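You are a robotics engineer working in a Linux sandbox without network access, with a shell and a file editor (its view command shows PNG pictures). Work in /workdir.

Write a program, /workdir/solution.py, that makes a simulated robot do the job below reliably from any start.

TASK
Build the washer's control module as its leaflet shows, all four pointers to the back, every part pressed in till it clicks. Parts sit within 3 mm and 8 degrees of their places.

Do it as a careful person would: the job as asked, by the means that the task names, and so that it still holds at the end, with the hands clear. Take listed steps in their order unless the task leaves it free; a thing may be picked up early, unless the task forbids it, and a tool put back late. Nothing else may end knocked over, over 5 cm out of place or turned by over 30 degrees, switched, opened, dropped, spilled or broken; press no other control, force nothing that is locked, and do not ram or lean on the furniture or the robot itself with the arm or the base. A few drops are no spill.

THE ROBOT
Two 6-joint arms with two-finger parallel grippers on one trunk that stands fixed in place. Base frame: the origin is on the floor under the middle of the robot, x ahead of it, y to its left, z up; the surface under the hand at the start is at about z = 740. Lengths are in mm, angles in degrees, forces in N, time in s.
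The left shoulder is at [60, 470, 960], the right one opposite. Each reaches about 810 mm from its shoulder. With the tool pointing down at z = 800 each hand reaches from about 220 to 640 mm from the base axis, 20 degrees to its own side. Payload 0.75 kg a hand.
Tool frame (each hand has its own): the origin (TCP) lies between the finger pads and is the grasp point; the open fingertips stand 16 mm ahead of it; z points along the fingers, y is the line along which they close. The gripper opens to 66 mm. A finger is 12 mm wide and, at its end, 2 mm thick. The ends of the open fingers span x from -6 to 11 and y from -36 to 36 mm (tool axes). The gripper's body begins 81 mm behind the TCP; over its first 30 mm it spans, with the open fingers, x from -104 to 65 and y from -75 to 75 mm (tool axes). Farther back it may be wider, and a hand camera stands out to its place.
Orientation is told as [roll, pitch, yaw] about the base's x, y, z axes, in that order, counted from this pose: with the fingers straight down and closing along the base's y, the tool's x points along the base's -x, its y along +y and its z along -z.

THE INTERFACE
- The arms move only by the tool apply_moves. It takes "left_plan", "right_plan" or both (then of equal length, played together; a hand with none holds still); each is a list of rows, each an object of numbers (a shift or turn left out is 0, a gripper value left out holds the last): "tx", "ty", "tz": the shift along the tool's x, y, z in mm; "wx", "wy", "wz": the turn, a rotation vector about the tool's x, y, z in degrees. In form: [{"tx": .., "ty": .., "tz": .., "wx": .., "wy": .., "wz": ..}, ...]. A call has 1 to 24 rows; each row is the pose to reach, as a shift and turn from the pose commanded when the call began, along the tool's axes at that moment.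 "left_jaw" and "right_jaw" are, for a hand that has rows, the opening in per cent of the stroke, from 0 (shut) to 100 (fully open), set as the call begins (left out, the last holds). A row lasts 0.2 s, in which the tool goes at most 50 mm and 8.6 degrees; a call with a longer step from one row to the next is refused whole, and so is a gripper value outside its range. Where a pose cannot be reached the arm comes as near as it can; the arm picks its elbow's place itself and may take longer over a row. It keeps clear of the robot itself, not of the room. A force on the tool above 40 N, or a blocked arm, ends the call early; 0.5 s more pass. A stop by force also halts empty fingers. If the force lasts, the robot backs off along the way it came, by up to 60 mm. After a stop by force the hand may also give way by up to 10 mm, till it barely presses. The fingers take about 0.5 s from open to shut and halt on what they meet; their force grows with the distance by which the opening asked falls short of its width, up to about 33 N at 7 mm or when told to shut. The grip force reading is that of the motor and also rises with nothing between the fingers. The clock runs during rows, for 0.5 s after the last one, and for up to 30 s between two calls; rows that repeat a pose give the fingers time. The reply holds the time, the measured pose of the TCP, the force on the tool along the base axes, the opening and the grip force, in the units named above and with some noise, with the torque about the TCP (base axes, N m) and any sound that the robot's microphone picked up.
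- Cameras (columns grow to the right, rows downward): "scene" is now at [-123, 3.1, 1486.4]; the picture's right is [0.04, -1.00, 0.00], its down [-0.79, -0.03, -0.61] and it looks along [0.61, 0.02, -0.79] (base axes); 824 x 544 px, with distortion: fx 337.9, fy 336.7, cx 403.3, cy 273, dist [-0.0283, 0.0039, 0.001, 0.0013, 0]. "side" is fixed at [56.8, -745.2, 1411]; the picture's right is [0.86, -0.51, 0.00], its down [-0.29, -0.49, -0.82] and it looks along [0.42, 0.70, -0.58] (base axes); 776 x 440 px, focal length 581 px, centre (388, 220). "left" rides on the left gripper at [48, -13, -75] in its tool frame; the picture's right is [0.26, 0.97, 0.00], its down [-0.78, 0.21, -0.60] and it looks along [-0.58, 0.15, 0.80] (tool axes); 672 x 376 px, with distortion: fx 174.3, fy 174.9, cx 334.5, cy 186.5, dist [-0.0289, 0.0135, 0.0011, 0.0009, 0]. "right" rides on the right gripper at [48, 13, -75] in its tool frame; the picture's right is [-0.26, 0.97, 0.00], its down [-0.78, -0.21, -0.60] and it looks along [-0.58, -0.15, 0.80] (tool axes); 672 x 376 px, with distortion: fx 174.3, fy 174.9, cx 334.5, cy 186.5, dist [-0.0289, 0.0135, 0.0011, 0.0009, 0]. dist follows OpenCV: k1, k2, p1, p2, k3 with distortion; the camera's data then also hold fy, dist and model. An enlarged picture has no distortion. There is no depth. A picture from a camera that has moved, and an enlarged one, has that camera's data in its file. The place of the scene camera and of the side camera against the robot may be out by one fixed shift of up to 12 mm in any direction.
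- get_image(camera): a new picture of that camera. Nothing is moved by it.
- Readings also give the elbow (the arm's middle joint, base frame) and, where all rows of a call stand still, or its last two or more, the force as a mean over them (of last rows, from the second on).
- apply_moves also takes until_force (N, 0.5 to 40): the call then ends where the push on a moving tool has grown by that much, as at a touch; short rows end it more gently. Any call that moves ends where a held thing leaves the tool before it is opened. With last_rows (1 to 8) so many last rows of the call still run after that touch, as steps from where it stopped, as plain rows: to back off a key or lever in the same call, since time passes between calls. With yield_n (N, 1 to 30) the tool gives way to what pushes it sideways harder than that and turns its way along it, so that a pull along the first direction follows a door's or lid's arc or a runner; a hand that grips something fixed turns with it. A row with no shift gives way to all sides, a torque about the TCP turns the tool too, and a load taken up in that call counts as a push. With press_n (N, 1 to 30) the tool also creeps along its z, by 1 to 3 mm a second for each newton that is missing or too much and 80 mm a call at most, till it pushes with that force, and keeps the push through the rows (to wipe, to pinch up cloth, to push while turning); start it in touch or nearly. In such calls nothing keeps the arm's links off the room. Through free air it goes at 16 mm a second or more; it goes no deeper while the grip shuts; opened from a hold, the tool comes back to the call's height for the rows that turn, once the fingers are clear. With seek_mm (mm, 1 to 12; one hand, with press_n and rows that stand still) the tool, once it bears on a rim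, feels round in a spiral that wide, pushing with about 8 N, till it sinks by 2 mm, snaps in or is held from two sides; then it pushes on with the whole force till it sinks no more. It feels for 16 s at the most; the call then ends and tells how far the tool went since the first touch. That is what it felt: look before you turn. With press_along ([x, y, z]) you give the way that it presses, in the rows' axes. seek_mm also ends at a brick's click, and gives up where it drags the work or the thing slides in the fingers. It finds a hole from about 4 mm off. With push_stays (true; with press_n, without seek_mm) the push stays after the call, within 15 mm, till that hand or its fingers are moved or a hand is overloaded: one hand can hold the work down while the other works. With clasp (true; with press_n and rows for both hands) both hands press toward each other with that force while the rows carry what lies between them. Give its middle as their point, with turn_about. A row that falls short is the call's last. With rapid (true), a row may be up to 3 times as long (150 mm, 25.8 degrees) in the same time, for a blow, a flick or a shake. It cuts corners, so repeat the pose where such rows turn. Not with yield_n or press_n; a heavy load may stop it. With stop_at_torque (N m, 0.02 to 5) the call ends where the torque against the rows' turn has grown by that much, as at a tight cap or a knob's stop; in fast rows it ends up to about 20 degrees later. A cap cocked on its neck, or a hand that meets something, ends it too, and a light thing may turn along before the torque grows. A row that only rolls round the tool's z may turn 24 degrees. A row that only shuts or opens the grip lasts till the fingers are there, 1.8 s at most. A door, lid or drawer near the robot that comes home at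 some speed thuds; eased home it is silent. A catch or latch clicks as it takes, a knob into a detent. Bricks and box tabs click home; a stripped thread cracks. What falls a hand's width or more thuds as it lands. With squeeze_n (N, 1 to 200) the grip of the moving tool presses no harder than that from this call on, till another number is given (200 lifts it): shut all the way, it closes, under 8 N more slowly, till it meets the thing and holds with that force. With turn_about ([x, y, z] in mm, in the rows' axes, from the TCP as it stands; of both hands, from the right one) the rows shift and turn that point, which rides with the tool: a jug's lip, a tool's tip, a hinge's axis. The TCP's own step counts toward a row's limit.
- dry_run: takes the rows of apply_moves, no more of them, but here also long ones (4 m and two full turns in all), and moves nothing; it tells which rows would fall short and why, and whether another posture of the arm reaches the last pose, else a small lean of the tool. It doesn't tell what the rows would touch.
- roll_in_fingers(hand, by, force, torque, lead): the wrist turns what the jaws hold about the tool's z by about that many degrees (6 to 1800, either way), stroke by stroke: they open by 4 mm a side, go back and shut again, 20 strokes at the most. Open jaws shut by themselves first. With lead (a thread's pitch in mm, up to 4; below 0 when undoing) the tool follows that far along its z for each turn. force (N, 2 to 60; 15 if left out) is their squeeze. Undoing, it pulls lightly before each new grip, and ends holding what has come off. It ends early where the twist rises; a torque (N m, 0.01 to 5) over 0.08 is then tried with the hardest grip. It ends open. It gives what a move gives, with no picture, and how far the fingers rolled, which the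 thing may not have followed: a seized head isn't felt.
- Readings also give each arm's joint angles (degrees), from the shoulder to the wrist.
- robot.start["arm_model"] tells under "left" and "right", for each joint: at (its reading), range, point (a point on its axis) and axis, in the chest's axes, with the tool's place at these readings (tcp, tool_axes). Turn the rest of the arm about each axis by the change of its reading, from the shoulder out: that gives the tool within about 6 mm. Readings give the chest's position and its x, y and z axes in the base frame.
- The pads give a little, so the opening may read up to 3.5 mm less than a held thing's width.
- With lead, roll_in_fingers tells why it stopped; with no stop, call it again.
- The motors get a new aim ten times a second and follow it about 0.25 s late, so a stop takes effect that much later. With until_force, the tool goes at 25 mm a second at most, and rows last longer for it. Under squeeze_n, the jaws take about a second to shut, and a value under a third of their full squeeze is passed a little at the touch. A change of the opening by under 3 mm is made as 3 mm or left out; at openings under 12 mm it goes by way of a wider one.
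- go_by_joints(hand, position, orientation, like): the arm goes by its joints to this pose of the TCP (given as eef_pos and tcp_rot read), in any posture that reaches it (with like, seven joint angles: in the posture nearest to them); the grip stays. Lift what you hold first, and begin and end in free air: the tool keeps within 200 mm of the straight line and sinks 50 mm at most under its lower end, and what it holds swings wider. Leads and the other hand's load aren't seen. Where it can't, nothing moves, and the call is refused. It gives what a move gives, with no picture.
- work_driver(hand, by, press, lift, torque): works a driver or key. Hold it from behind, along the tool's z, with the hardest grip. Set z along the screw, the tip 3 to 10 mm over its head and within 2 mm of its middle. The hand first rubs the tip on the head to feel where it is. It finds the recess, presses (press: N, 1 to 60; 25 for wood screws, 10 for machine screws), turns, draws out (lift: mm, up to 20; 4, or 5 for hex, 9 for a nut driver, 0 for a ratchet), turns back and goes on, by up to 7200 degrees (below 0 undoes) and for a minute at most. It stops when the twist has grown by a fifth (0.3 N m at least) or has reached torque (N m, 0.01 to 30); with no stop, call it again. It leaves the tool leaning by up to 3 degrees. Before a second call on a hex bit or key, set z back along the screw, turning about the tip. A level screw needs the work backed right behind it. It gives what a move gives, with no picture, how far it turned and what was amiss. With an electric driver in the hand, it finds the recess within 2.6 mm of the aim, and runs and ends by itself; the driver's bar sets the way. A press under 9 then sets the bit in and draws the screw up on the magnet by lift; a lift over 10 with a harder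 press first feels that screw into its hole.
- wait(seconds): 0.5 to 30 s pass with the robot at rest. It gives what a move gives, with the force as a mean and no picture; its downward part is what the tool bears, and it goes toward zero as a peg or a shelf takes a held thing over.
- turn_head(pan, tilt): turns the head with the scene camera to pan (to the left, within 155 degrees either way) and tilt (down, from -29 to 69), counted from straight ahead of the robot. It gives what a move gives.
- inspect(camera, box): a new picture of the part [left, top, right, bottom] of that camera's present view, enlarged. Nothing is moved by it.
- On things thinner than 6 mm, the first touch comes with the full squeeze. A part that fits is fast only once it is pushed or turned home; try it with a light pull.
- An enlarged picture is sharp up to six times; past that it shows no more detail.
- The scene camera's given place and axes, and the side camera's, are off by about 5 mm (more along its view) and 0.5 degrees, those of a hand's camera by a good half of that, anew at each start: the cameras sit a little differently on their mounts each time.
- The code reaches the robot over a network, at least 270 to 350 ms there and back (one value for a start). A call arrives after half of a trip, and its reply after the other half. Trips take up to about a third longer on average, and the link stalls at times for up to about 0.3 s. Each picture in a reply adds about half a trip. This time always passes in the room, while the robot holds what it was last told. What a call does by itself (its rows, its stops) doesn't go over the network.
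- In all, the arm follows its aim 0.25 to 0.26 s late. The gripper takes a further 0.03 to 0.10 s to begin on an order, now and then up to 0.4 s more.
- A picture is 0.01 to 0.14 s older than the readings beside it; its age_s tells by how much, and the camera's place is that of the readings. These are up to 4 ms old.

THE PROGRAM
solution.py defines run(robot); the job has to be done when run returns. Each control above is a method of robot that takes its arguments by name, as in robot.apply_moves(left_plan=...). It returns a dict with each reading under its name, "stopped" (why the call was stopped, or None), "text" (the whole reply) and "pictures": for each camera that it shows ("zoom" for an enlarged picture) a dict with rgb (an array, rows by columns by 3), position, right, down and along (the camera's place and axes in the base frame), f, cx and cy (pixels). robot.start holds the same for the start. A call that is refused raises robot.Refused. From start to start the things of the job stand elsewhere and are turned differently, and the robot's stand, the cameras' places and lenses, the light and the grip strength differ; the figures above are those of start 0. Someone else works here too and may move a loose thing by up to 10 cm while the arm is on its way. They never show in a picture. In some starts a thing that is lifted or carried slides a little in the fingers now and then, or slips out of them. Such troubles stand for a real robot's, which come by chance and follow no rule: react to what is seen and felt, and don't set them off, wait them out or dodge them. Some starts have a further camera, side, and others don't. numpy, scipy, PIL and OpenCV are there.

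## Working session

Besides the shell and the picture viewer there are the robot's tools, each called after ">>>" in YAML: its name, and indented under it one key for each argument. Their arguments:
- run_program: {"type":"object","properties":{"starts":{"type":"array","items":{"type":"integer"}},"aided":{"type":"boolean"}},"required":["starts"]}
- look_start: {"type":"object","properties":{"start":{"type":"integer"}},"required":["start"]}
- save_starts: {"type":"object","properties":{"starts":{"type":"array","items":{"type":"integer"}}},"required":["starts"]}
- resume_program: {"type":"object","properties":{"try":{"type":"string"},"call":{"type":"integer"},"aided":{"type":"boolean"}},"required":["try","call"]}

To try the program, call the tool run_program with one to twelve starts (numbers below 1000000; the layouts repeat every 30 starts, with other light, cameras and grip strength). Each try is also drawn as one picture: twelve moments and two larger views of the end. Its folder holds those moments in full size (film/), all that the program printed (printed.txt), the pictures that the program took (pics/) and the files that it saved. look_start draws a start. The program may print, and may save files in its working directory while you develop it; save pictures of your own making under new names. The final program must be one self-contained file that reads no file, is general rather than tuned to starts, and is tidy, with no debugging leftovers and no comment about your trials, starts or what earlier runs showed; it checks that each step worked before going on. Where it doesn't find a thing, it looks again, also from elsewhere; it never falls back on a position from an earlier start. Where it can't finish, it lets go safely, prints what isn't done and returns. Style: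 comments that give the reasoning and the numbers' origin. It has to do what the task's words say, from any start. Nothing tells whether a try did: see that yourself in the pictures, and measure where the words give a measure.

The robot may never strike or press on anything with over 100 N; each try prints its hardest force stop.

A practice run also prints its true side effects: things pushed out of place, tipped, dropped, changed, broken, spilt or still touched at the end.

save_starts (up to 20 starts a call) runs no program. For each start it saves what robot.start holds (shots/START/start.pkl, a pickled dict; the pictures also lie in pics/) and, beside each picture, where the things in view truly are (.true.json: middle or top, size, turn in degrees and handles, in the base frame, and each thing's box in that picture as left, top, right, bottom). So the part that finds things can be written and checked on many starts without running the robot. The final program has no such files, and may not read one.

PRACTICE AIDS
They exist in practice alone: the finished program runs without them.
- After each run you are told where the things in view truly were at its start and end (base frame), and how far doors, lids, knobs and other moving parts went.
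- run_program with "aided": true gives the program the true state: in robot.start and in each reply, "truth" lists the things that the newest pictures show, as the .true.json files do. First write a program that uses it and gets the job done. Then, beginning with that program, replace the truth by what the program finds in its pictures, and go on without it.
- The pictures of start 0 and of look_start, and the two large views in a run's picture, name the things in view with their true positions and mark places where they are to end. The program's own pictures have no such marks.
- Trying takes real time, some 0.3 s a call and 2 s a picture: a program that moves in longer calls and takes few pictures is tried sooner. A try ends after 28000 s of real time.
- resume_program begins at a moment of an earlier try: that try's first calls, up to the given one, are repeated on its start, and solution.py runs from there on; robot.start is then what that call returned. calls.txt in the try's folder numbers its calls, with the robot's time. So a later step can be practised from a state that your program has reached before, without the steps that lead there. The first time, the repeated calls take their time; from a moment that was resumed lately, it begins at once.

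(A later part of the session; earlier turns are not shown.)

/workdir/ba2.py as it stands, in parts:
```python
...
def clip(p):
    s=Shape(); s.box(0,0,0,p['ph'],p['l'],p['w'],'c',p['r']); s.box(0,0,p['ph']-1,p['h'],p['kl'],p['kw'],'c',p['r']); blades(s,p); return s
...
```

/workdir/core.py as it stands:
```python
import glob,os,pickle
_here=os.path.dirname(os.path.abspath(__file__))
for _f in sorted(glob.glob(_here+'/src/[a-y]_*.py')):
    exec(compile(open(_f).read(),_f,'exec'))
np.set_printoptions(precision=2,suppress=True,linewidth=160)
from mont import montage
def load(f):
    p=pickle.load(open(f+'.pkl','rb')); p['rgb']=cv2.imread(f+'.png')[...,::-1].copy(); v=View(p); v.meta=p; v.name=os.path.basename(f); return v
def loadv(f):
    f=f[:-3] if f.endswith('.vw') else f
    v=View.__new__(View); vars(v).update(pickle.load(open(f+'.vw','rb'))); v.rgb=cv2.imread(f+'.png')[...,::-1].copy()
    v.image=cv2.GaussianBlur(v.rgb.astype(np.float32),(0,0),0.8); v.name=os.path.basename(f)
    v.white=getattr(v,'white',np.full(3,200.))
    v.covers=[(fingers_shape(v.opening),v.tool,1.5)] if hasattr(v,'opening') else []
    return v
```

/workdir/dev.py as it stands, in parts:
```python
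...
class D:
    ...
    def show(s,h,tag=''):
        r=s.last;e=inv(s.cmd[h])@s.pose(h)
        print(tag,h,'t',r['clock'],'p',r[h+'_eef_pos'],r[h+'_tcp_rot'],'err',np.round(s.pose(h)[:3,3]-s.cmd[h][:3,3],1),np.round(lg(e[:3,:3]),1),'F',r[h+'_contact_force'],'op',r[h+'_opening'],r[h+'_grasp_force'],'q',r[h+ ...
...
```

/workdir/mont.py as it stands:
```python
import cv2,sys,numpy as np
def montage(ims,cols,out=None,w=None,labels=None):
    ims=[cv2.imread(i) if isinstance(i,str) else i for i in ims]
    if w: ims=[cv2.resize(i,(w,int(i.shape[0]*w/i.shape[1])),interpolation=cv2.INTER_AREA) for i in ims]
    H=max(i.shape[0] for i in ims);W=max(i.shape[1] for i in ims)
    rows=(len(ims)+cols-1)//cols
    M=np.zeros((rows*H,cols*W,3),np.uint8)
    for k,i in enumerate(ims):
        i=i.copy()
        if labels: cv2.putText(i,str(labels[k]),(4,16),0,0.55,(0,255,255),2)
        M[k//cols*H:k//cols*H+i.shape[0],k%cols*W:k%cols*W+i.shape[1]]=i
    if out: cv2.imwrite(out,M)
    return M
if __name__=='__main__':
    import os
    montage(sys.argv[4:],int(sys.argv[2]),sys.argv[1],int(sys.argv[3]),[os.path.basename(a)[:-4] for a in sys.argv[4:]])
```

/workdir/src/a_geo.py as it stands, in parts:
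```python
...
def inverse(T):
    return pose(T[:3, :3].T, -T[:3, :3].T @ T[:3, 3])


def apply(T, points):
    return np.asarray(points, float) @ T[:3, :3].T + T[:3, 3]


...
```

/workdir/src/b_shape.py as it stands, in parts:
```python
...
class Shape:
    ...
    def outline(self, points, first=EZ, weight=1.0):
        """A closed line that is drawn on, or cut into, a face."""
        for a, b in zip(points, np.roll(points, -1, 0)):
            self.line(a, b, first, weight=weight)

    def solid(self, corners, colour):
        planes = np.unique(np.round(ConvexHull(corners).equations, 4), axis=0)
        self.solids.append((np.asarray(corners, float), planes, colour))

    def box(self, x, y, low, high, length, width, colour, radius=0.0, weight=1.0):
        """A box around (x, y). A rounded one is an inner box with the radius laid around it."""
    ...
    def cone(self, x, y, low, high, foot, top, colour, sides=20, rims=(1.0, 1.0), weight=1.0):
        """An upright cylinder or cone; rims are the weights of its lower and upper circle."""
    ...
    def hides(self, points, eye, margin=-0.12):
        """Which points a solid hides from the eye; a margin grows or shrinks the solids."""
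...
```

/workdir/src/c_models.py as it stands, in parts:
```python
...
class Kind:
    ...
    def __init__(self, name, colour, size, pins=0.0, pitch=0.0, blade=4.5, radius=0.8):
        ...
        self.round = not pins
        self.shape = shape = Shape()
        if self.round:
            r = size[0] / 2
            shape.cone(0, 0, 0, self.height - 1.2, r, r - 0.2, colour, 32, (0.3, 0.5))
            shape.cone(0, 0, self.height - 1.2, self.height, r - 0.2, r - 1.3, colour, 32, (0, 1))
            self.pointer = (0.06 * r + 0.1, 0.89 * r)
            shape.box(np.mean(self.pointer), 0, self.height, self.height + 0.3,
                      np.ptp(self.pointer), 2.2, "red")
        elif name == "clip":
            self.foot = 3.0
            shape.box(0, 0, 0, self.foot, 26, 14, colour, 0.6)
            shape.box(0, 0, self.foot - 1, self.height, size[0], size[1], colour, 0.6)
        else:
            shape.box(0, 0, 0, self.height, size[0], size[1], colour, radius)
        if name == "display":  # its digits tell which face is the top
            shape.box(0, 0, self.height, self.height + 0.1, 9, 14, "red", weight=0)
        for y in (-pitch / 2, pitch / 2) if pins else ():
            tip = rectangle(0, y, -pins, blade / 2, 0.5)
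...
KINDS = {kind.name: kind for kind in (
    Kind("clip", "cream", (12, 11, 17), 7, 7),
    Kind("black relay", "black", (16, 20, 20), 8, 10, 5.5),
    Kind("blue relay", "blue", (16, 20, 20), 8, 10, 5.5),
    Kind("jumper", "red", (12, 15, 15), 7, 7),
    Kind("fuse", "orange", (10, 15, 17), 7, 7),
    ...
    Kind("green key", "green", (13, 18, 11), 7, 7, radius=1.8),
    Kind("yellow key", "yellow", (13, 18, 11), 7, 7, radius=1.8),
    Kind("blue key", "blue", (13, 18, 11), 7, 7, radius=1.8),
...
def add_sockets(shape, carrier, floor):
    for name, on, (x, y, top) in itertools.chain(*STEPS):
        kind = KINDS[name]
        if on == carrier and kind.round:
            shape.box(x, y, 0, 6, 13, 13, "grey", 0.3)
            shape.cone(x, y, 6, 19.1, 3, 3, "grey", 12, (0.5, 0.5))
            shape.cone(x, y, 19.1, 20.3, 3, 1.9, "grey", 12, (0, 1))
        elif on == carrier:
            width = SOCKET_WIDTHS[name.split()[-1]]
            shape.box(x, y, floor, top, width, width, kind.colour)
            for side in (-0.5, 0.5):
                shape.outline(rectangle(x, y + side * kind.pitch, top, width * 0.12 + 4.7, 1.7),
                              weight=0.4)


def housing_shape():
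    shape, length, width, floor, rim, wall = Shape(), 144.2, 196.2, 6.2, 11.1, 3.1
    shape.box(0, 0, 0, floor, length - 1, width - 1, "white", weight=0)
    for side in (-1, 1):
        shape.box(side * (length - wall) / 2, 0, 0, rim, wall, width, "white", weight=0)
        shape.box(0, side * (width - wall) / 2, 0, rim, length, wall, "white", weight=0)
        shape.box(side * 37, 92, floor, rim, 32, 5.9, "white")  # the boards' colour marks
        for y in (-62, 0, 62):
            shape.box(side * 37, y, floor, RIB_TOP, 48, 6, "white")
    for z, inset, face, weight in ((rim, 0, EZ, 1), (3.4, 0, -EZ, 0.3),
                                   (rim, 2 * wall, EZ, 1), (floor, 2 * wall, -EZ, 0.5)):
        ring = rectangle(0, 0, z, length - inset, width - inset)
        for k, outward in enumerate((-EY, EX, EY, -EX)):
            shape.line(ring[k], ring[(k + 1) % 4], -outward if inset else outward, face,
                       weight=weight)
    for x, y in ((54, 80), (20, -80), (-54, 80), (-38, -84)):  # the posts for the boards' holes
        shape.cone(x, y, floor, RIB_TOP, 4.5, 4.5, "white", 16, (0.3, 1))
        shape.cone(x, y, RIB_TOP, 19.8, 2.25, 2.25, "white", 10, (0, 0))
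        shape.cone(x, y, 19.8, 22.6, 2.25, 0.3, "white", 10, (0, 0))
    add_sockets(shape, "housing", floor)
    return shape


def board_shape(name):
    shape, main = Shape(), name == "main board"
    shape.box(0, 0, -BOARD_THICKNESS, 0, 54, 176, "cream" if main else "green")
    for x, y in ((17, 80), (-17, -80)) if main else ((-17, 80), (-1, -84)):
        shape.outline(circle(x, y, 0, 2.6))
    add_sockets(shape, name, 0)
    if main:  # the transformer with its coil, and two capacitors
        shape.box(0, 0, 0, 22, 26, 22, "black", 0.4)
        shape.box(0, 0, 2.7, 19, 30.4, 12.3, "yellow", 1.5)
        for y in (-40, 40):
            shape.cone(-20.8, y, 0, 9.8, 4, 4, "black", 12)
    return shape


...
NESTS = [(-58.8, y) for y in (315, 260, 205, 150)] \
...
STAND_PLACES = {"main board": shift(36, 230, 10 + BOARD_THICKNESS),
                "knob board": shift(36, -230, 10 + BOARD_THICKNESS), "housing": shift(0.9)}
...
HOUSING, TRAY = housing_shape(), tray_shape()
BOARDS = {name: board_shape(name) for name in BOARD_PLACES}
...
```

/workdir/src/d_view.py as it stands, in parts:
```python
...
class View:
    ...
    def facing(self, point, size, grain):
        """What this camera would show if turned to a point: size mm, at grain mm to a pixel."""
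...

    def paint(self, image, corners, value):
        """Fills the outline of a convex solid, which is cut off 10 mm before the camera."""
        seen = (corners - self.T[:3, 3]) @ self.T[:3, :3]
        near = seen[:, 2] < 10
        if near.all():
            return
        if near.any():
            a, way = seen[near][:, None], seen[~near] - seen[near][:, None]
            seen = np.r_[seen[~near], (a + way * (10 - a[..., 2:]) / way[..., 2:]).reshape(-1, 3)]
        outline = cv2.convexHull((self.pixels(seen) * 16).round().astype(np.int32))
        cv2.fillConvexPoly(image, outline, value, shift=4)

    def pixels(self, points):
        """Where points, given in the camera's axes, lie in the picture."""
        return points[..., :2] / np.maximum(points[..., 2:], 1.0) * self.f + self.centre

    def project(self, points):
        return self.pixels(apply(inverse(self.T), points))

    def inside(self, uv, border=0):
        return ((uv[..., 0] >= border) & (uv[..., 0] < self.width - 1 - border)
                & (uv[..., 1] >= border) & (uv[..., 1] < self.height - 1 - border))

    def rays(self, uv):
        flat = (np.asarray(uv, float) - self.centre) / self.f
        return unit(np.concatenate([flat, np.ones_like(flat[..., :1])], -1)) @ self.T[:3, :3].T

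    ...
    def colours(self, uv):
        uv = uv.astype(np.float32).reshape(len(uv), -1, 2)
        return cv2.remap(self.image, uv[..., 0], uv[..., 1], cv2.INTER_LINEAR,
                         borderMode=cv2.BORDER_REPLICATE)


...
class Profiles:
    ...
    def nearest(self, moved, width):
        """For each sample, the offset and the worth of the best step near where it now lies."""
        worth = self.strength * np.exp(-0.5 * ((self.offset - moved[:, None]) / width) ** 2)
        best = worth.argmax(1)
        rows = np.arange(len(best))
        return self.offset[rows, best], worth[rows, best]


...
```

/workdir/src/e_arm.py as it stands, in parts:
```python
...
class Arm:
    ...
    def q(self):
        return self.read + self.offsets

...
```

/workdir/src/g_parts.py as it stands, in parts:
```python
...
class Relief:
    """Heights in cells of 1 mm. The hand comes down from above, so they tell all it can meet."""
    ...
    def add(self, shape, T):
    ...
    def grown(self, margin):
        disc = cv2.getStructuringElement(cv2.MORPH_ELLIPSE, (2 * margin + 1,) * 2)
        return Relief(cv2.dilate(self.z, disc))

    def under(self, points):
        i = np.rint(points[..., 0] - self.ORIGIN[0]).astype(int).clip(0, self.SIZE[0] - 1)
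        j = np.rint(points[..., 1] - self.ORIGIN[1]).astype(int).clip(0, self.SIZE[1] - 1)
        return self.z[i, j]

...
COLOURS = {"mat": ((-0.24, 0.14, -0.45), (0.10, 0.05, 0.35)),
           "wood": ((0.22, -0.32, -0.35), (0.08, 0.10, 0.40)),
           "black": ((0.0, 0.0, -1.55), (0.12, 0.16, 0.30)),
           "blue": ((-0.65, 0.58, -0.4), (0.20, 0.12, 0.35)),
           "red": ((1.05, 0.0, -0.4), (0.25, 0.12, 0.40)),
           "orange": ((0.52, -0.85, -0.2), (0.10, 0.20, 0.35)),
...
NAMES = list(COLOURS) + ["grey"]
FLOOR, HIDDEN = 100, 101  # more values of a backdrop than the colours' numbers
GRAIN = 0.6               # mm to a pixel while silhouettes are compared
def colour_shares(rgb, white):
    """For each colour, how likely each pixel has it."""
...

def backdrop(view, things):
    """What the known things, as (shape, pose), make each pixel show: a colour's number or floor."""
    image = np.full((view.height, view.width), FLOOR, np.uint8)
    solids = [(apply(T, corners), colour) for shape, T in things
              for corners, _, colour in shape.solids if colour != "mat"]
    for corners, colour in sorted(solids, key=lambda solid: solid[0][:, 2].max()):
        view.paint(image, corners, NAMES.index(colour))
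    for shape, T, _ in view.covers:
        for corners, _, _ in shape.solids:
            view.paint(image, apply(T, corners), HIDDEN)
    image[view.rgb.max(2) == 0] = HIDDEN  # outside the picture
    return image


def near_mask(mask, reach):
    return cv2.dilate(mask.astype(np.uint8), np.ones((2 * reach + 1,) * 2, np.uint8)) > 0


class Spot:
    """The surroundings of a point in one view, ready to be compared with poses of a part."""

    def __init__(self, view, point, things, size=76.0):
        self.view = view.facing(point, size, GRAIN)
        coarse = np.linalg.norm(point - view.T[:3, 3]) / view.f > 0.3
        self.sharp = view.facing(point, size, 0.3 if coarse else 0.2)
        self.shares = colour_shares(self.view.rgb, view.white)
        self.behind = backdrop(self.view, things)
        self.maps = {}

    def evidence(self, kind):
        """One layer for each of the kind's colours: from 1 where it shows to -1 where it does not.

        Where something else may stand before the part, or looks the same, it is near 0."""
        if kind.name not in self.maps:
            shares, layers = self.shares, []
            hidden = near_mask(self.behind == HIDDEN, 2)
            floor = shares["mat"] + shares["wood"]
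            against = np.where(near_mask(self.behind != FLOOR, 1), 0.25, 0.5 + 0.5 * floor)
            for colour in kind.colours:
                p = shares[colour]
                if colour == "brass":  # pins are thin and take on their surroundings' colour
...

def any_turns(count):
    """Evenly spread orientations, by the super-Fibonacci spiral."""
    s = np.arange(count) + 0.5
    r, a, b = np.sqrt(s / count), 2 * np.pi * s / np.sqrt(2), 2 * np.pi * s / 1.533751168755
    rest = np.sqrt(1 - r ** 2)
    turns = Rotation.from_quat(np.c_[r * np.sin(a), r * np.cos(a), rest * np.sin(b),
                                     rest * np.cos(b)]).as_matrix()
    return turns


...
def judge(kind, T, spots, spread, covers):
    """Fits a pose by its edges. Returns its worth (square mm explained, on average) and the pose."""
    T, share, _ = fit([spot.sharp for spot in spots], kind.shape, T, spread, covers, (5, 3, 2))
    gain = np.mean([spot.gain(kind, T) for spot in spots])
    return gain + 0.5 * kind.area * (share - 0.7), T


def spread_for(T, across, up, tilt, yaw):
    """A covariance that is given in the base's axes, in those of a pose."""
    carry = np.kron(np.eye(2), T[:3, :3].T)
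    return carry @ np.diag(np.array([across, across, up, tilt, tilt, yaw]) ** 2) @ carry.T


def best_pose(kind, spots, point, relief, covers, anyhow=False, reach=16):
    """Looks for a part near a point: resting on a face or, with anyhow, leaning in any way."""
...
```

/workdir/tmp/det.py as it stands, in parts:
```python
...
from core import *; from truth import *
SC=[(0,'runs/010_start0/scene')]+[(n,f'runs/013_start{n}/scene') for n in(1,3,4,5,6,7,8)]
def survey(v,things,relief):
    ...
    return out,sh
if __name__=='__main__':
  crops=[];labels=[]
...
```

View /workdir/tmp/o.png

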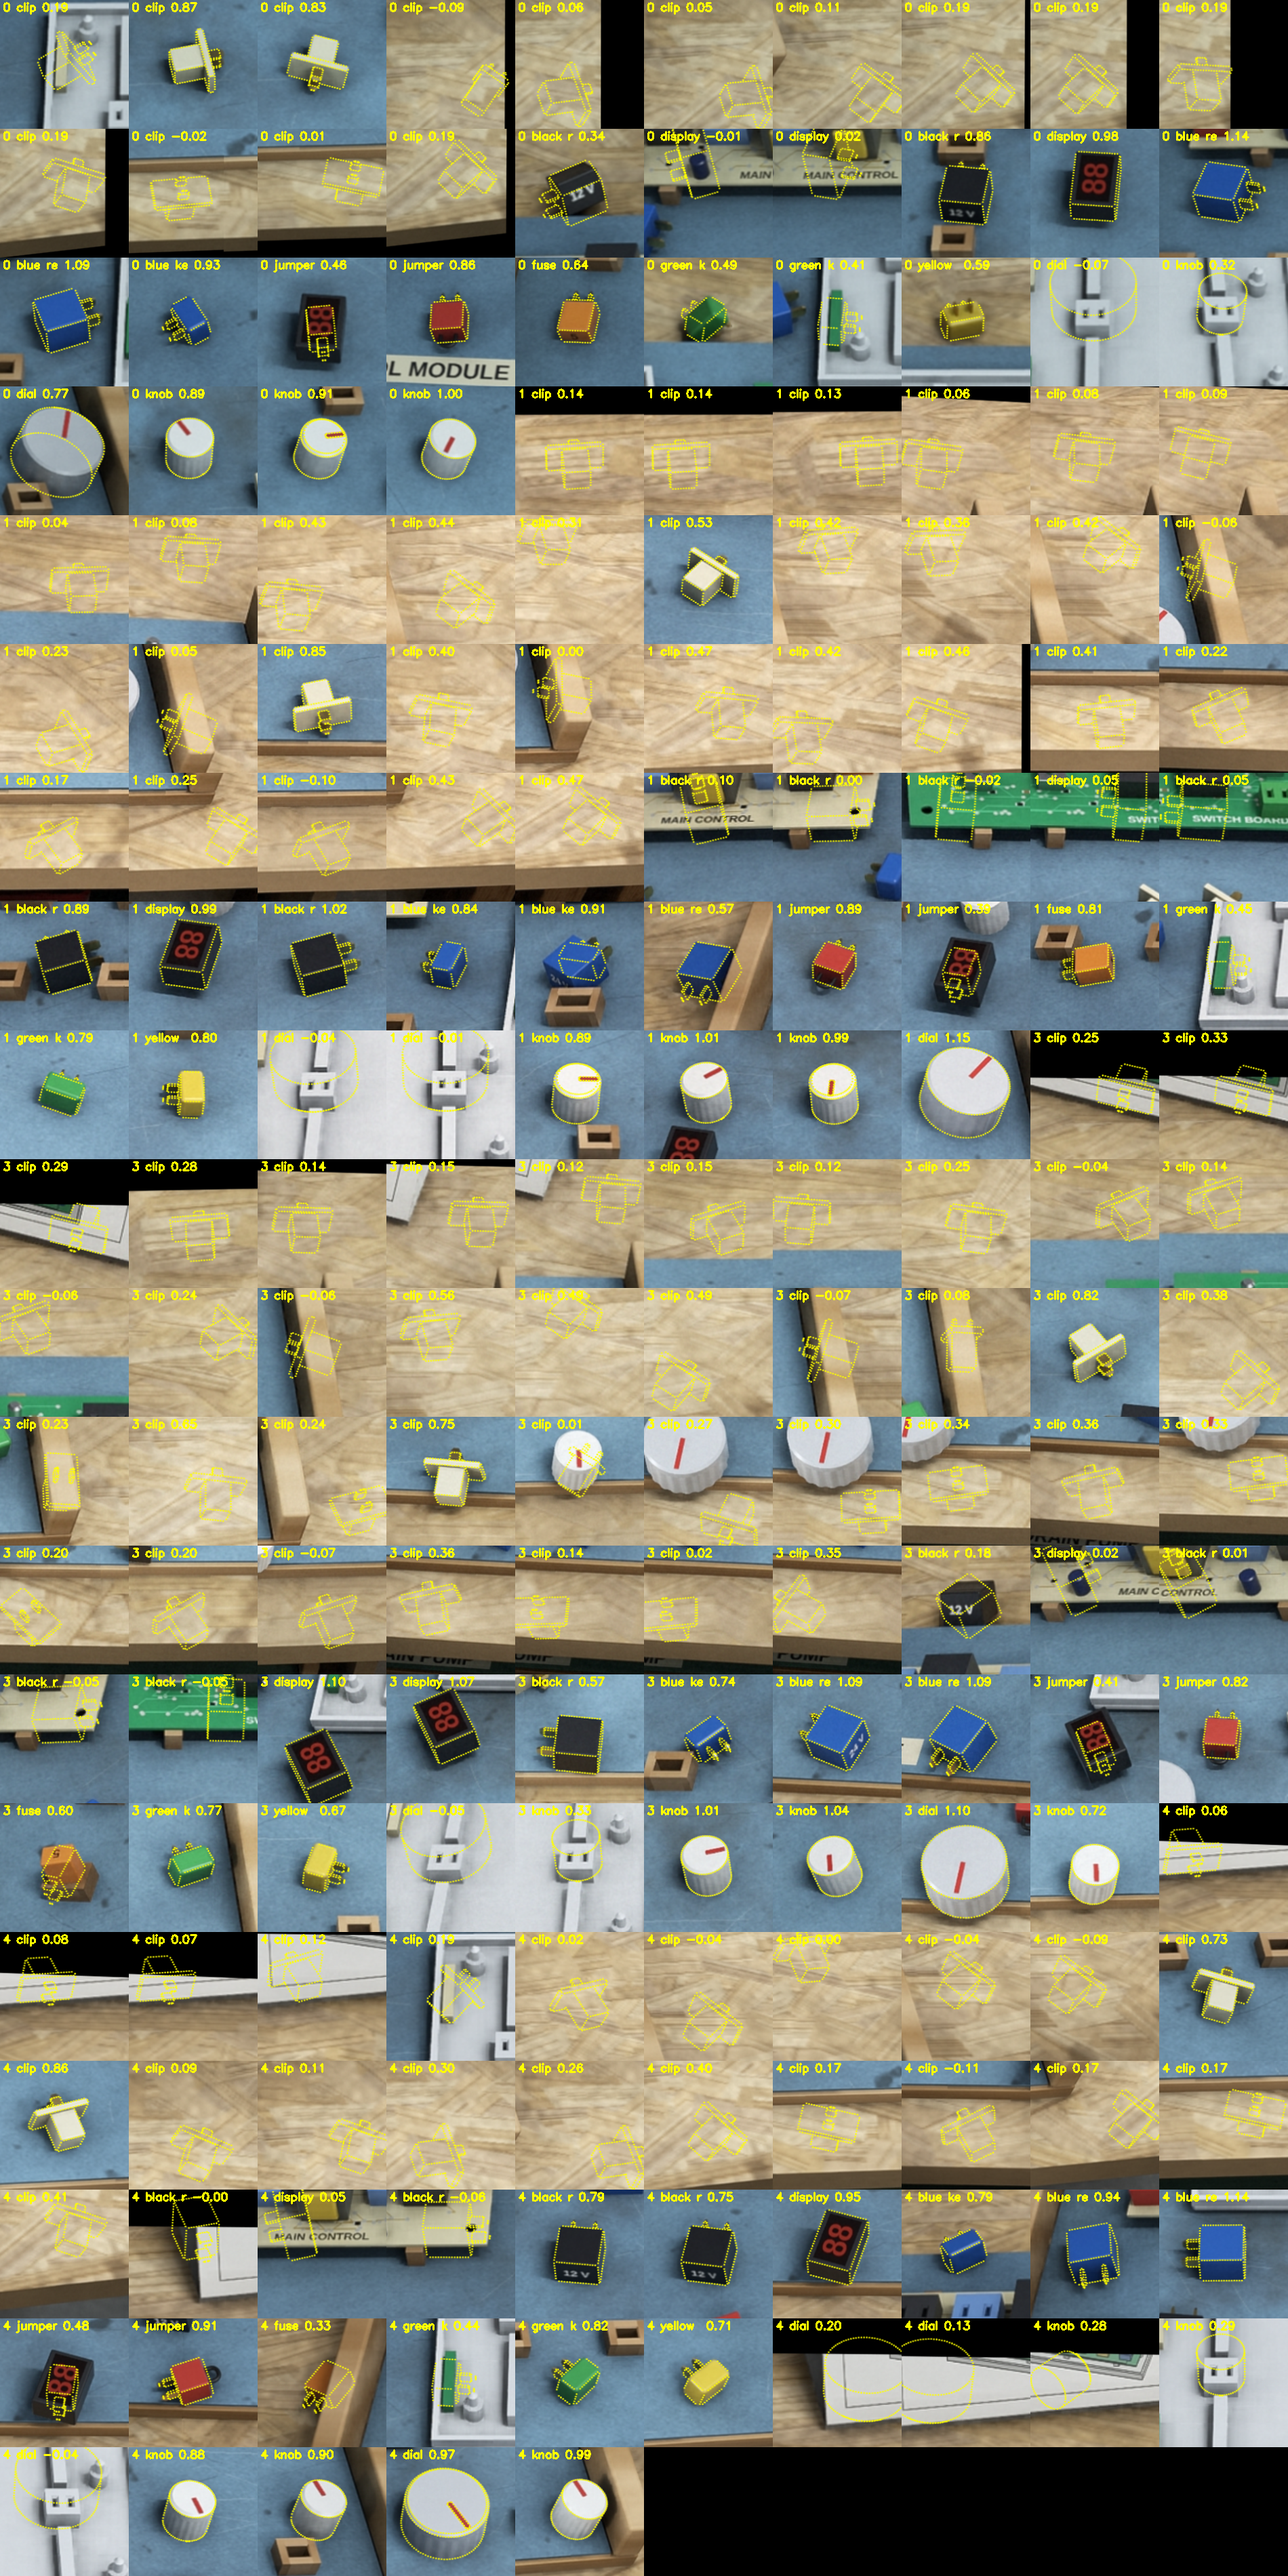

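```bash
cd /workdir && python - <<'EOF'
s=open('src/c_models.py').read()
s=s.replace('''shape.box(side * 37, 92, floor, rim, 32, 5.9, "white")  # the boards' colour marks''','''shape.box(side * 37, 92, floor, rim + 0.05, 32, 5.9, "cream" if side > 0 else "green")''')
s=s.replace('''shape.box(x, y, floor, top, width, width, kind.colour)''','''shape.box(x, y, floor, top, width, width, "white" if name == "clip" else kind.colour)''')
s=s.replace('''                      np.ptp(self.pointer), 2.2, "red")
''','''                      np.ptp(self.pointer), 2.2, "red")
            shape.cone(0, 0, -0.1, 0, 3.5, 3.5, "black", 8, weight=0)  # the hole for the shaft
''')
s=s.replace('''4, 4, "black", 12)''','''4, 4, "blue", 12)''')
open('src/c_models.py','w').write(s)

s=open('src/d_view.py').read()
i=s.index('    def paint(self'); j=s.index('    def pixels(self')
s=s[:i]+'''    def outline(self, corners):
        """The outline of a convex solid, cut off 10 mm before the camera, in 1/16 pixels."""
        seen = (corners - self.T[:3, 3]) @ self.T[:3, :3]
        near = seen[:, 2] < 10
        if near.all():
            return np.full((1, 1, 2), -99, np.int32)
        if near.any():
            a, way = seen[near][:, None], seen[~near] - seen[near][:, None]
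            seen = np.r_[seen[~near], (a + way * (10 - a[..., 2:]) / way[..., 2:]).reshape(-1, 3)]
        return cv2.convexHull((self.pixels(seen) * 16).round().astype(np.int32))

    def paint(self, image, corners, value):
        cv2.fillConvexPoly(image, self.outline(corners), value, shift=4)

    def cast(self, shape, T, depth, labels, label):
        """Draws a shape into a picture of depths, and label(colour) where it is the nearest."""
        into = inverse(T) @ self.T
        for corners, planes, colour in shape.solids:
            u, v, width, height = cv2.boundingRect(self.outline(apply(T, corners)) // 16)
            us = np.arange(max(u, 0), min(u + width + 1, self.width))
            vs = np.arange(max(v, 0), min(v + height + 1, self.height))
            if not (len(us) and len(vs)):
                continue
            across, down = (us - self.centre[0]) / self.f, (vs[:, None] - self.centre[1]) / self.f
            enter, leave = np.float32(0), np.float32(1e5)
            for (nx, ny, nz), outside in zip(planes[:, :3] @ into[:3, :3],
                                             planes[:, :3] @ into[:3, 3] + planes[:, 3]):
                rate = np.float32(nx * across + nz + 1e-7) + np.float32(ny * down)
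                cross = np.float32(-outside) / np.where(rate == 0, np.float32(1e-9), rate)
                enter = np.maximum(enter, np.where(rate < 0, cross, 0))
                leave = np.minimum(leave, np.where(rate < 0, 1e5, cross))
            window = np.s_[vs[0]:vs[-1] + 1, us[0]:us[-1] + 1]
            front = (enter < leave) & (enter < depth[window])
            depth[window][front], labels[window][front] = enter[front], label(colour)

'''+s[j:]
open('src/d_view.py','w').write(s)

s=open('src/g_parts.py').read()
i=s.index('def backdrop('); j=s.index('def any_turns')
s=s[:i]+'''def backdrop(view, things):
    """The depths and the colours' numbers that the known things, as (shape, pose), would show."""
    depth = np.full((view.height, view.width), 1e5, np.float32)
    labels = np.full(depth.shape, FLOOR, np.uint8)
    for shape, T in things:
        view.cast(shape, T, depth, labels, lambda c: FLOOR if c == "mat" else NAMES.index(c))
    for shape, T, _ in view.covers:
        view.cast(shape, T, depth, labels, lambda c: HIDDEN)
    labels[view.rgb.max(2) == 0] = HIDDEN  # outside the picture
    return depth, labels


def near_mask(mask, reach):
    return cv2.dilate(mask.astype(np.uint8), np.ones((2 * reach + 1,) * 2, np.uint8)) > 0


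class Spot:
    """The surroundings of a point in one view, ready to be compared with poses of a part."""

    def __init__(self, view, point, things, size=76.0):
        self.view = view.facing(point, size, GRAIN)
        coarse = np.linalg.norm(point - view.T[:3, 3]) / view.f > 0.3
        self.sharp = view.facing(point, size, 0.3 if coarse else 0.2)
        self.shares = colour_shares(self.view.rgb, view.white)
        self.depth, self.behind = backdrop(self.view, things)
        self.maps = {}

    def evidence(self, kind):
        """One layer for each of the kind's colours: from 1 where it shows to -1 where it does not.

        It is near 0 where something else may stand before the part, or would look the same."""
        if kind.name not in self.maps:
            shares, layers = self.shares, []
            hidden = near_mask(self.behind == HIDDEN, 2)
            floor = shares["mat"] + shares["wood"]
            against = np.where(near_mask(self.behind != FLOOR, 1), 0.3, 0.4 + 0.6 * floor)
            for colour in kind.colours:
                p = shares[colour]
                if colour == "brass":  # pins are thin and take on their surroundings' colour
                    p = np.maximum(p, 0.6 * (1 - floor - shares[kind.colour]).clip(0))
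                elif colour == kind.colour:  # across print and highlights
                    p = cv2.morphologyEx(p, cv2.MORPH_CLOSE, np.ones((5, 5), np.uint8))
                same = near_mask(self.behind == NAMES.index(colour), 2)
                layer = np.where(hidden, 0, np.where(same, 0.5 * (p - 0.5).clip(None, 0),
                                                     p - (1 - p) * against))
                # Pins and marks are small but tell which way the part lies: they count more. What
                # the body earns where they are is theirs too, so that they are not a loss.
                layers.append(1.5 * layer + layers[0].clip(0) if layers else layer)
            self.maps[kind.name] = np.dstack(layers).astype(np.float32)
        return self.maps[kind.name]

    def gain(self, kind, T):
        """The area, in square mm, that a pose explains less that which speaks against it."""
        image = np.zeros(self.behind.shape, np.uint8)
        self.view.cast(kind.shape, T, self.depth + 0.5, image, lambda c: 1 + kind.colours.index(c))
        evidence = self.evidence(kind)
        around = near_mask(image, 5) & ~near_mask(image, 2)  # the colour should end with the part
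        return GRAIN ** 2 * (sum(evidence[image == k + 1, k].sum() for k in range(len(kind.colours)))
                             - 0.6 * evidence[around, 0].clip(0).sum())

    def slide(self, kind, T, reach):
        """Slides a rough drawing of a pose across the picture: the best gain, its middle's ray."""
        image = np.zeros(self.behind.shape, np.uint8)
        height = apply(inverse(T), self.view.T[:3, 3])[2]
        for corners, _, colour in sorted(kind.shape.solids,  # they are stacked along Z
                                         key=lambda solid: -abs(height - solid[0][:, 2].mean())):
            self.view.paint(image, apply(T, corners), 1 + kind.colours.index(colour))
        u, v, width, height = cv2.boundingRect(image)
        if not width:
            return -np.inf, None
        left, top = max(u - reach, 0), max(v - reach, 0)
        drawing = image[v:v + height, u:u + width, None] == 1 + np.arange(len(kind.colours))
        gains = cv2.matchTemplate(
            self.evidence(kind)[top:v + height + reach, left:u + width + reach],
            drawing.astype(np.float32), cv2.TM_CCORR)
        _, gain, _, (du, dv) = cv2.minMaxLoc(gains)
        middle = self.view.project(apply(T, kind.middle)) + (left + du - u, top + dv - v)
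        return gain * GRAIN ** 2, self.view.rays(middle)


'''+s[j:]
s=s.replace("0.5 * kind.area * (share - 0.7)","0.7 * kind.area * (share - 0.7)")
open('src/g_parts.py','w').write(s)
EOF
cat > tmp/stats.py <<'EOF'
import sys,time; sys.path.insert(0,'/workdir'); sys.path.insert(0,'/workdir/tmp')
from core import *; from truth import *
SC=[(0,'runs/010_start0/')]+[(n,f'runs/013_start{n}/') for n in(1,3,4,5,6,7,8)]
NM={'nylon clip':'clip','jumper plug':'jumper','plug-in fuse':'fuse','display module':'display','cycle dial':'dial','option knob':'knob'}
def things_of(tray): return [(TRAY,tray),(HOUSING,tray@STAND_PLACES['housing'])]+[(BOARDS[b],tray@STAND_PLACES[b]) for b in BOARDS]
WP=[(x,y,6.2) for x in(-30,-15,15,30) for y in(-35,-25,25,35)]
if __name__=='__main__':
  S={k:[[],[]] for k in COLOURS}
  def feats(rgb,white):
    l=np.log(rgb.astype(np.float32)/white+.04); return np.stack([l[...,0]-l[...,1],l[...,2]-l[...,1],l.max(-1)],-1)
  for n,d in SC:
    v=loadv(d+'scene'); tray=v.tray
    v.white=np.median(v.colours(v.project(apply(tray,WP))).reshape(-1,3),0)
    things=things_of(tray); relief=Relief(740)
    for s,T in things: relief.add(s,T)
    parts=[]
    todo=[(NM.get(name,name),apply(tray,p)) for name,p,yaw,tilt in rel(n) if tilt in(0,90,94)]
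    yk={0:(123,-11,-5),1:(-158,-147,6),3:(-80,-248,6),4:(-191,-268,6)}
    if n in yk: todo.append(('yellow key',apply(tray,yk[n])))
    for name,p in todo:
        kind=KINDS[name]; w,T=best_pose(kind,[Spot(v,p,things)],p,relief,[(TRAY,tray,0)],reach=5)
        if T is not None and w/kind.area>.5 and np.linalg.norm(apply(T,(0,0,(kind.height-kind.pins)/2))-p)<2: parts.append((kind,T))
    views=[(0,v)]
    for side in('left','right') if n else ():
        hv=[loadv(f) for f in sorted(glob.glob(d+f'cal_{side}*.vw'))]; W=[]
        for h in hv:
            uv=h.project(apply(tray,WP)); ok=h.inside(uv,5)&~h.covers[0][0].hides(apply(inverse(h.tool)@tray,WP),apply(inverse(h.tool),h.T[:3,3]),3)
            if ok.sum()>6: W.append(np.median(h.colours(uv[ok]).reshape(-1,3),0))
        print(n,side,np.array(W).round().astype(int).tolist())
        for h in hv: h.white=np.median(W,0); views.append((1,h))
    for g,h in views:
        for kind,T in parts:
            p=apply(T,kind.middle)
            if not h.inside(h.project(p),10) or np.linalg.norm(p-h.T[:3,3])>(300 if g else 2000): continue
            sp=Spot(h,p,things)
            if g:
                w,T2=judge(kind,T,[sp],spread_for(T,1.5,.5,1,3),[])
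                if w/kind.area<.3: continue
            else: T2=T
            im=np.zeros(sp.behind.shape,np.uint8); sp.view.cast(kind.shape,T2,sp.depth+.5,im,lambda c:1+NAMES.index(c))
            F=feats(sp.view.rgb,h.white)
            for c in ({kind.colour,'brass'}):
                m=cv2.erode((im==1+NAMES.index(c)).astype(np.uint8),np.ones((3,3),np.uint8))>0
                if kind.name!='display': S[c][g].append(F[m&~near_mask(sp.behind==HIDDEN,3)])
        rng=np.random.default_rng(0)
        for c,pts in(('mat',rng.uniform((-190,-345,0),(90,345,0),(3000,3))),('wood',np.r_[rng.uniform((110,-440,-11),(150,440,-11),(1000,3)),rng.uniform((-230,385,-11),(130,440,-11),(500,3))*(1,1,1),rng.uniform((-230,-440,-11),(130,-385,-11),(500,3)),[(x+a,y+b,9.3) for x,y in NESTS for a in(-5,5) for b in np.arange(-7,7)]])):
            P=apply(tray,pts); uv=h.project(P); ok=h.inside(uv,5)&(np.linalg.norm(P-h.T[:3,3],axis=1)<(300 if g else 2000))&(apply(inverse(h.T),P)[:,2]>0)
            if c=='mat': ok&=relief.grown(25).under(P)<752
            if g: ok&=~h.covers[0][0].hides(apply(inverse(h.tool),P),apply(inverse(h.tool),h.T[:3,3]),3)
            if ok.any(): S[c][g].append(feats(h.colours(uv[ok])[:,0],h.white))
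  pickle.dump(S,open('tmp/S.pkl','wb'))
  for c in S:
    for g in(0,1):
        if S[c][g]:
            A=np.vstack(S[c][g]); q=np.percentile(A,[5,50,95],axis=0); print('%-7s'%c,g,len(A),q[1],q[0],q[2])
EOF
python tmp/stats.py
```

```text
1 left [[200, 195, 197], [198, 194, 197], [196, 192, 194], [220, 215, 217], [209, 205, 207]]
1 right [[208, 214, 225], [212, 218, 228], [205, 210, 221], [186, 191, 201]]
3 left [[240, 240, 240], [255, 255, 255], [255, 255, 255], [255, 255, 255]]
3 right [[228, 230, 233], [218, 220, 223], [208, 210, 213], [197, 200, 202]]
4 left [[184, 199, 207], [193, 209, 218], [221, 239, 249]]
4 right [[201, 210, 216], [223, 233, 238], [208, 217, 223], [196, 205, 210]]
5 left [[179, 188, 196], [200, 209, 218], [182, 191, 199], [185, 192, 200]]
5 right [[206, 211, 218], [211, 215, 220], [192, 195, 200]]
6 left [[231, 239, 245], [205, 212, 219], [224, 232, 238], [213, 220, 227], [210, 218, 224]]
6 right [[218, 214, 215], [243, 241, 241], [216, 212, 213], [222, 219, 219]]
7 left [[209, 213, 213], [192, 196, 196], [184, 188, 188], [191, 194, 195], [192, 196, 196]]
7 right [[195, 191, 188], [211, 206, 204], [203, 198, 196], [198, 194, 192], [193, 187, 185]]
8 left [[214, 225, 234], [189, 199, 209], [202, 213, 223], [194, 204, 214]]
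8 right [[196, 200, 200], [204, 207, 207], [210, 213, 213], [192, 196, 196]]
mat     0 7541 [-0.22  0.12 -0.27] [-0.24  0.01 -0.61] [-0.01  0.15 -0.1 ]
mat     1 25706 [-0.21  0.12 -0.3 ] [-0.24  0.01 -0.89] [-0.02  0.16 -0.06]
wood    0 18688 [ 0.15 -0.26 -0.17] [ 0.1  -0.34 -0.47] [ 0.23 -0.19  0.02]
wood    1 18004 [ 0.16 -0.25 -0.15] [ 0.06 -0.33 -0.61] [ 0.24 -0.1   0.05]
black   0 19137 [-0.04  0.09 -1.54] [-0.23 -0.07 -1.94] [ 0.07  0.18 -1.12]
black   1 45132 [-0.04  0.08 -1.57] [-0.25 -0.01 -2.3 ] [ 0.03  0.2  -0.82]
blue    0 17070 [-0.61  0.59 -0.22] [-0.68  0.47 -0.95] [-0.39  0.64 -0.11]
blue    1 46752 [-0.51  0.57 -0.4 ] [-0.67  0.31 -1.41] [-0.21  0.65 -0.02]
red     0 5186 [ 0.94 -0.1  -0.21] [ 0.47 -0.15 -1.36] [ 1.04  0.07 -0.03]
red     1 15467 [ 0.82 -0.04 -0.53] [ 0.35 -0.13 -1.63] [1.02 0.1  0.  ]
orange  0 4768 [ 0.45 -0.72  0.01] [ 0.31 -0.82 -0.95] [ 0.54 -0.26  0.12]
orange  1 9823 [ 0.46 -0.63 -0.13] [ 0.28 -0.78 -1.31] [ 0.54 -0.19  0.08]
yellow  0 2632 [ 0.11 -0.83 -0.09] [ 0.06 -1.   -0.83] [ 0.21 -0.44  0.12]
yellow  1 5391 [ 0.1  -0.73 -0.09] [-0.   -0.92 -1.16] [ 0.13 -0.28  0.13]
green   0 4944 [-0.71 -0.5  -0.32] [-0.79 -0.59 -1.14] [-0.44 -0.18 -0.12]
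green   1 13100 [-0.64 -0.42 -0.55] [-0.8  -0.58 -1.55] [-0.35 -0.11 -0.08]
cream   0 13212 [ 0.02 -0.11 -0.06] [-0.02 -0.19 -0.89] [ 0.07 -0.08  0.14]
cream   1 35301 [ 0.02 -0.11 -0.35] [-0.07 -0.18 -1.28] [ 0.04 -0.06  0.15]
white   0 51477 [-0.    0.01  0.02] [-0.07 -0.02 -0.68] [0.02 0.06 0.16]
white   1 137717 [-0.01  0.01 -0.17] [-0.09 -0.02 -0.94] [0.02 0.07 0.19]
brass   0 2947 [ 0.02 -0.36 -1.03] [-0.15 -0.6  -1.66] [ 0.23 -0.16 -0.47]
brass   1 7254 [ 0.02 -0.31 -1.09] [-0.18 -0.53 -1.83] [ 0.19 -0.05  0.02]
```

```bash
cd /workdir && cat > tmp/tab.py <<'EOF'
import pickle,numpy as np
S=pickle.load(open('tmp/S.pkl','rb'))
for c in S:
    A=[np.vstack(x) for x in S[c]]; n=min(len(a) for a in A); rng=np.random.default_rng(0)
    A=np.vstack([a[rng.choice(len(a),n)] for a in A]); b=A[:,2]; m=np.percentile(b,45); X=np.c_[np.ones(len(b)),b-m]; w=np.ones(len(b))
    for _ in range(10):
        C=np.linalg.lstsq(X*w[:,None],A[:,:2]*w[:,None],rcond=None)[0]; r=A[:,:2]-X@C; s=np.percentile(abs(r),68,axis=0); w=1/np.sqrt(1+((r/s/2)**2).sum(1))
    print(c,np.round(C[0],2),round(m,2),np.round(C[1],2),np.round(s,3),np.round(np.percentile(abs(r),90,axis=0),3),np.round(np.percentile(b,[2,16,84,98]),2))
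EOF
python tmp/tab.py
```

```text
mat [-0.22  0.12] -0.3 [-0.01 -0.03] [0.022 0.016] [0.074 0.057] [-1.19 -0.46 -0.16  0.05]
wood [ 0.16 -0.26] -0.18 [-0.11  0.11] [0.03  0.044] [0.065 0.081] [-0.79 -0.33 -0.03  0.07]
black [-0.06  0.09] -1.57 [ 0.11 -0.08] [0.068 0.043] [0.144 0.094] [-2.35 -1.9  -1.27 -0.72]
blue [-0.58  0.58] -0.38 [-0.06  0.  ] [0.095 0.052] [0.229 0.144] [-1.48 -0.91 -0.13 -0.  ]
red [ 0.88 -0.06] -0.47 [ 0.14 -0.1 ] [0.134 0.048] [0.361 0.096] [-1.71 -1.18 -0.08  0.02]
orange [ 0.45 -0.67] -0.19 [-0.03 -0.22] [0.059 0.111] [0.108 0.264] [-1.39 -0.79  0.06  0.12]
yellow [ 0.1  -0.77] -0.18 [-0.01 -0.05] [0.026 0.152] [0.081 0.291] [-1.19 -0.72  0.11  0.16]
green [-0.68 -0.46] -0.57 [ 0.05 -0.13] [0.107 0.103] [0.239 0.208] [-1.61 -1.06 -0.17 -0.04]
cream [ 0.01 -0.12] -0.31 [0.04 0.03] [0.014 0.023] [0.041 0.056] [-1.34 -0.84  0.12  0.17]
white [-0.01  0.01] -0.11 [ 0.08 -0.06] [0.013 0.015] [0.032 0.031] [-1.   -0.55  0.13  0.2 ]
brass [ 0.01 -0.33] -1.1 [ 0.12 -0.05] [0.109 0.122] [0.181 0.243] [-1.98 -1.48 -0.6   0.07]
```

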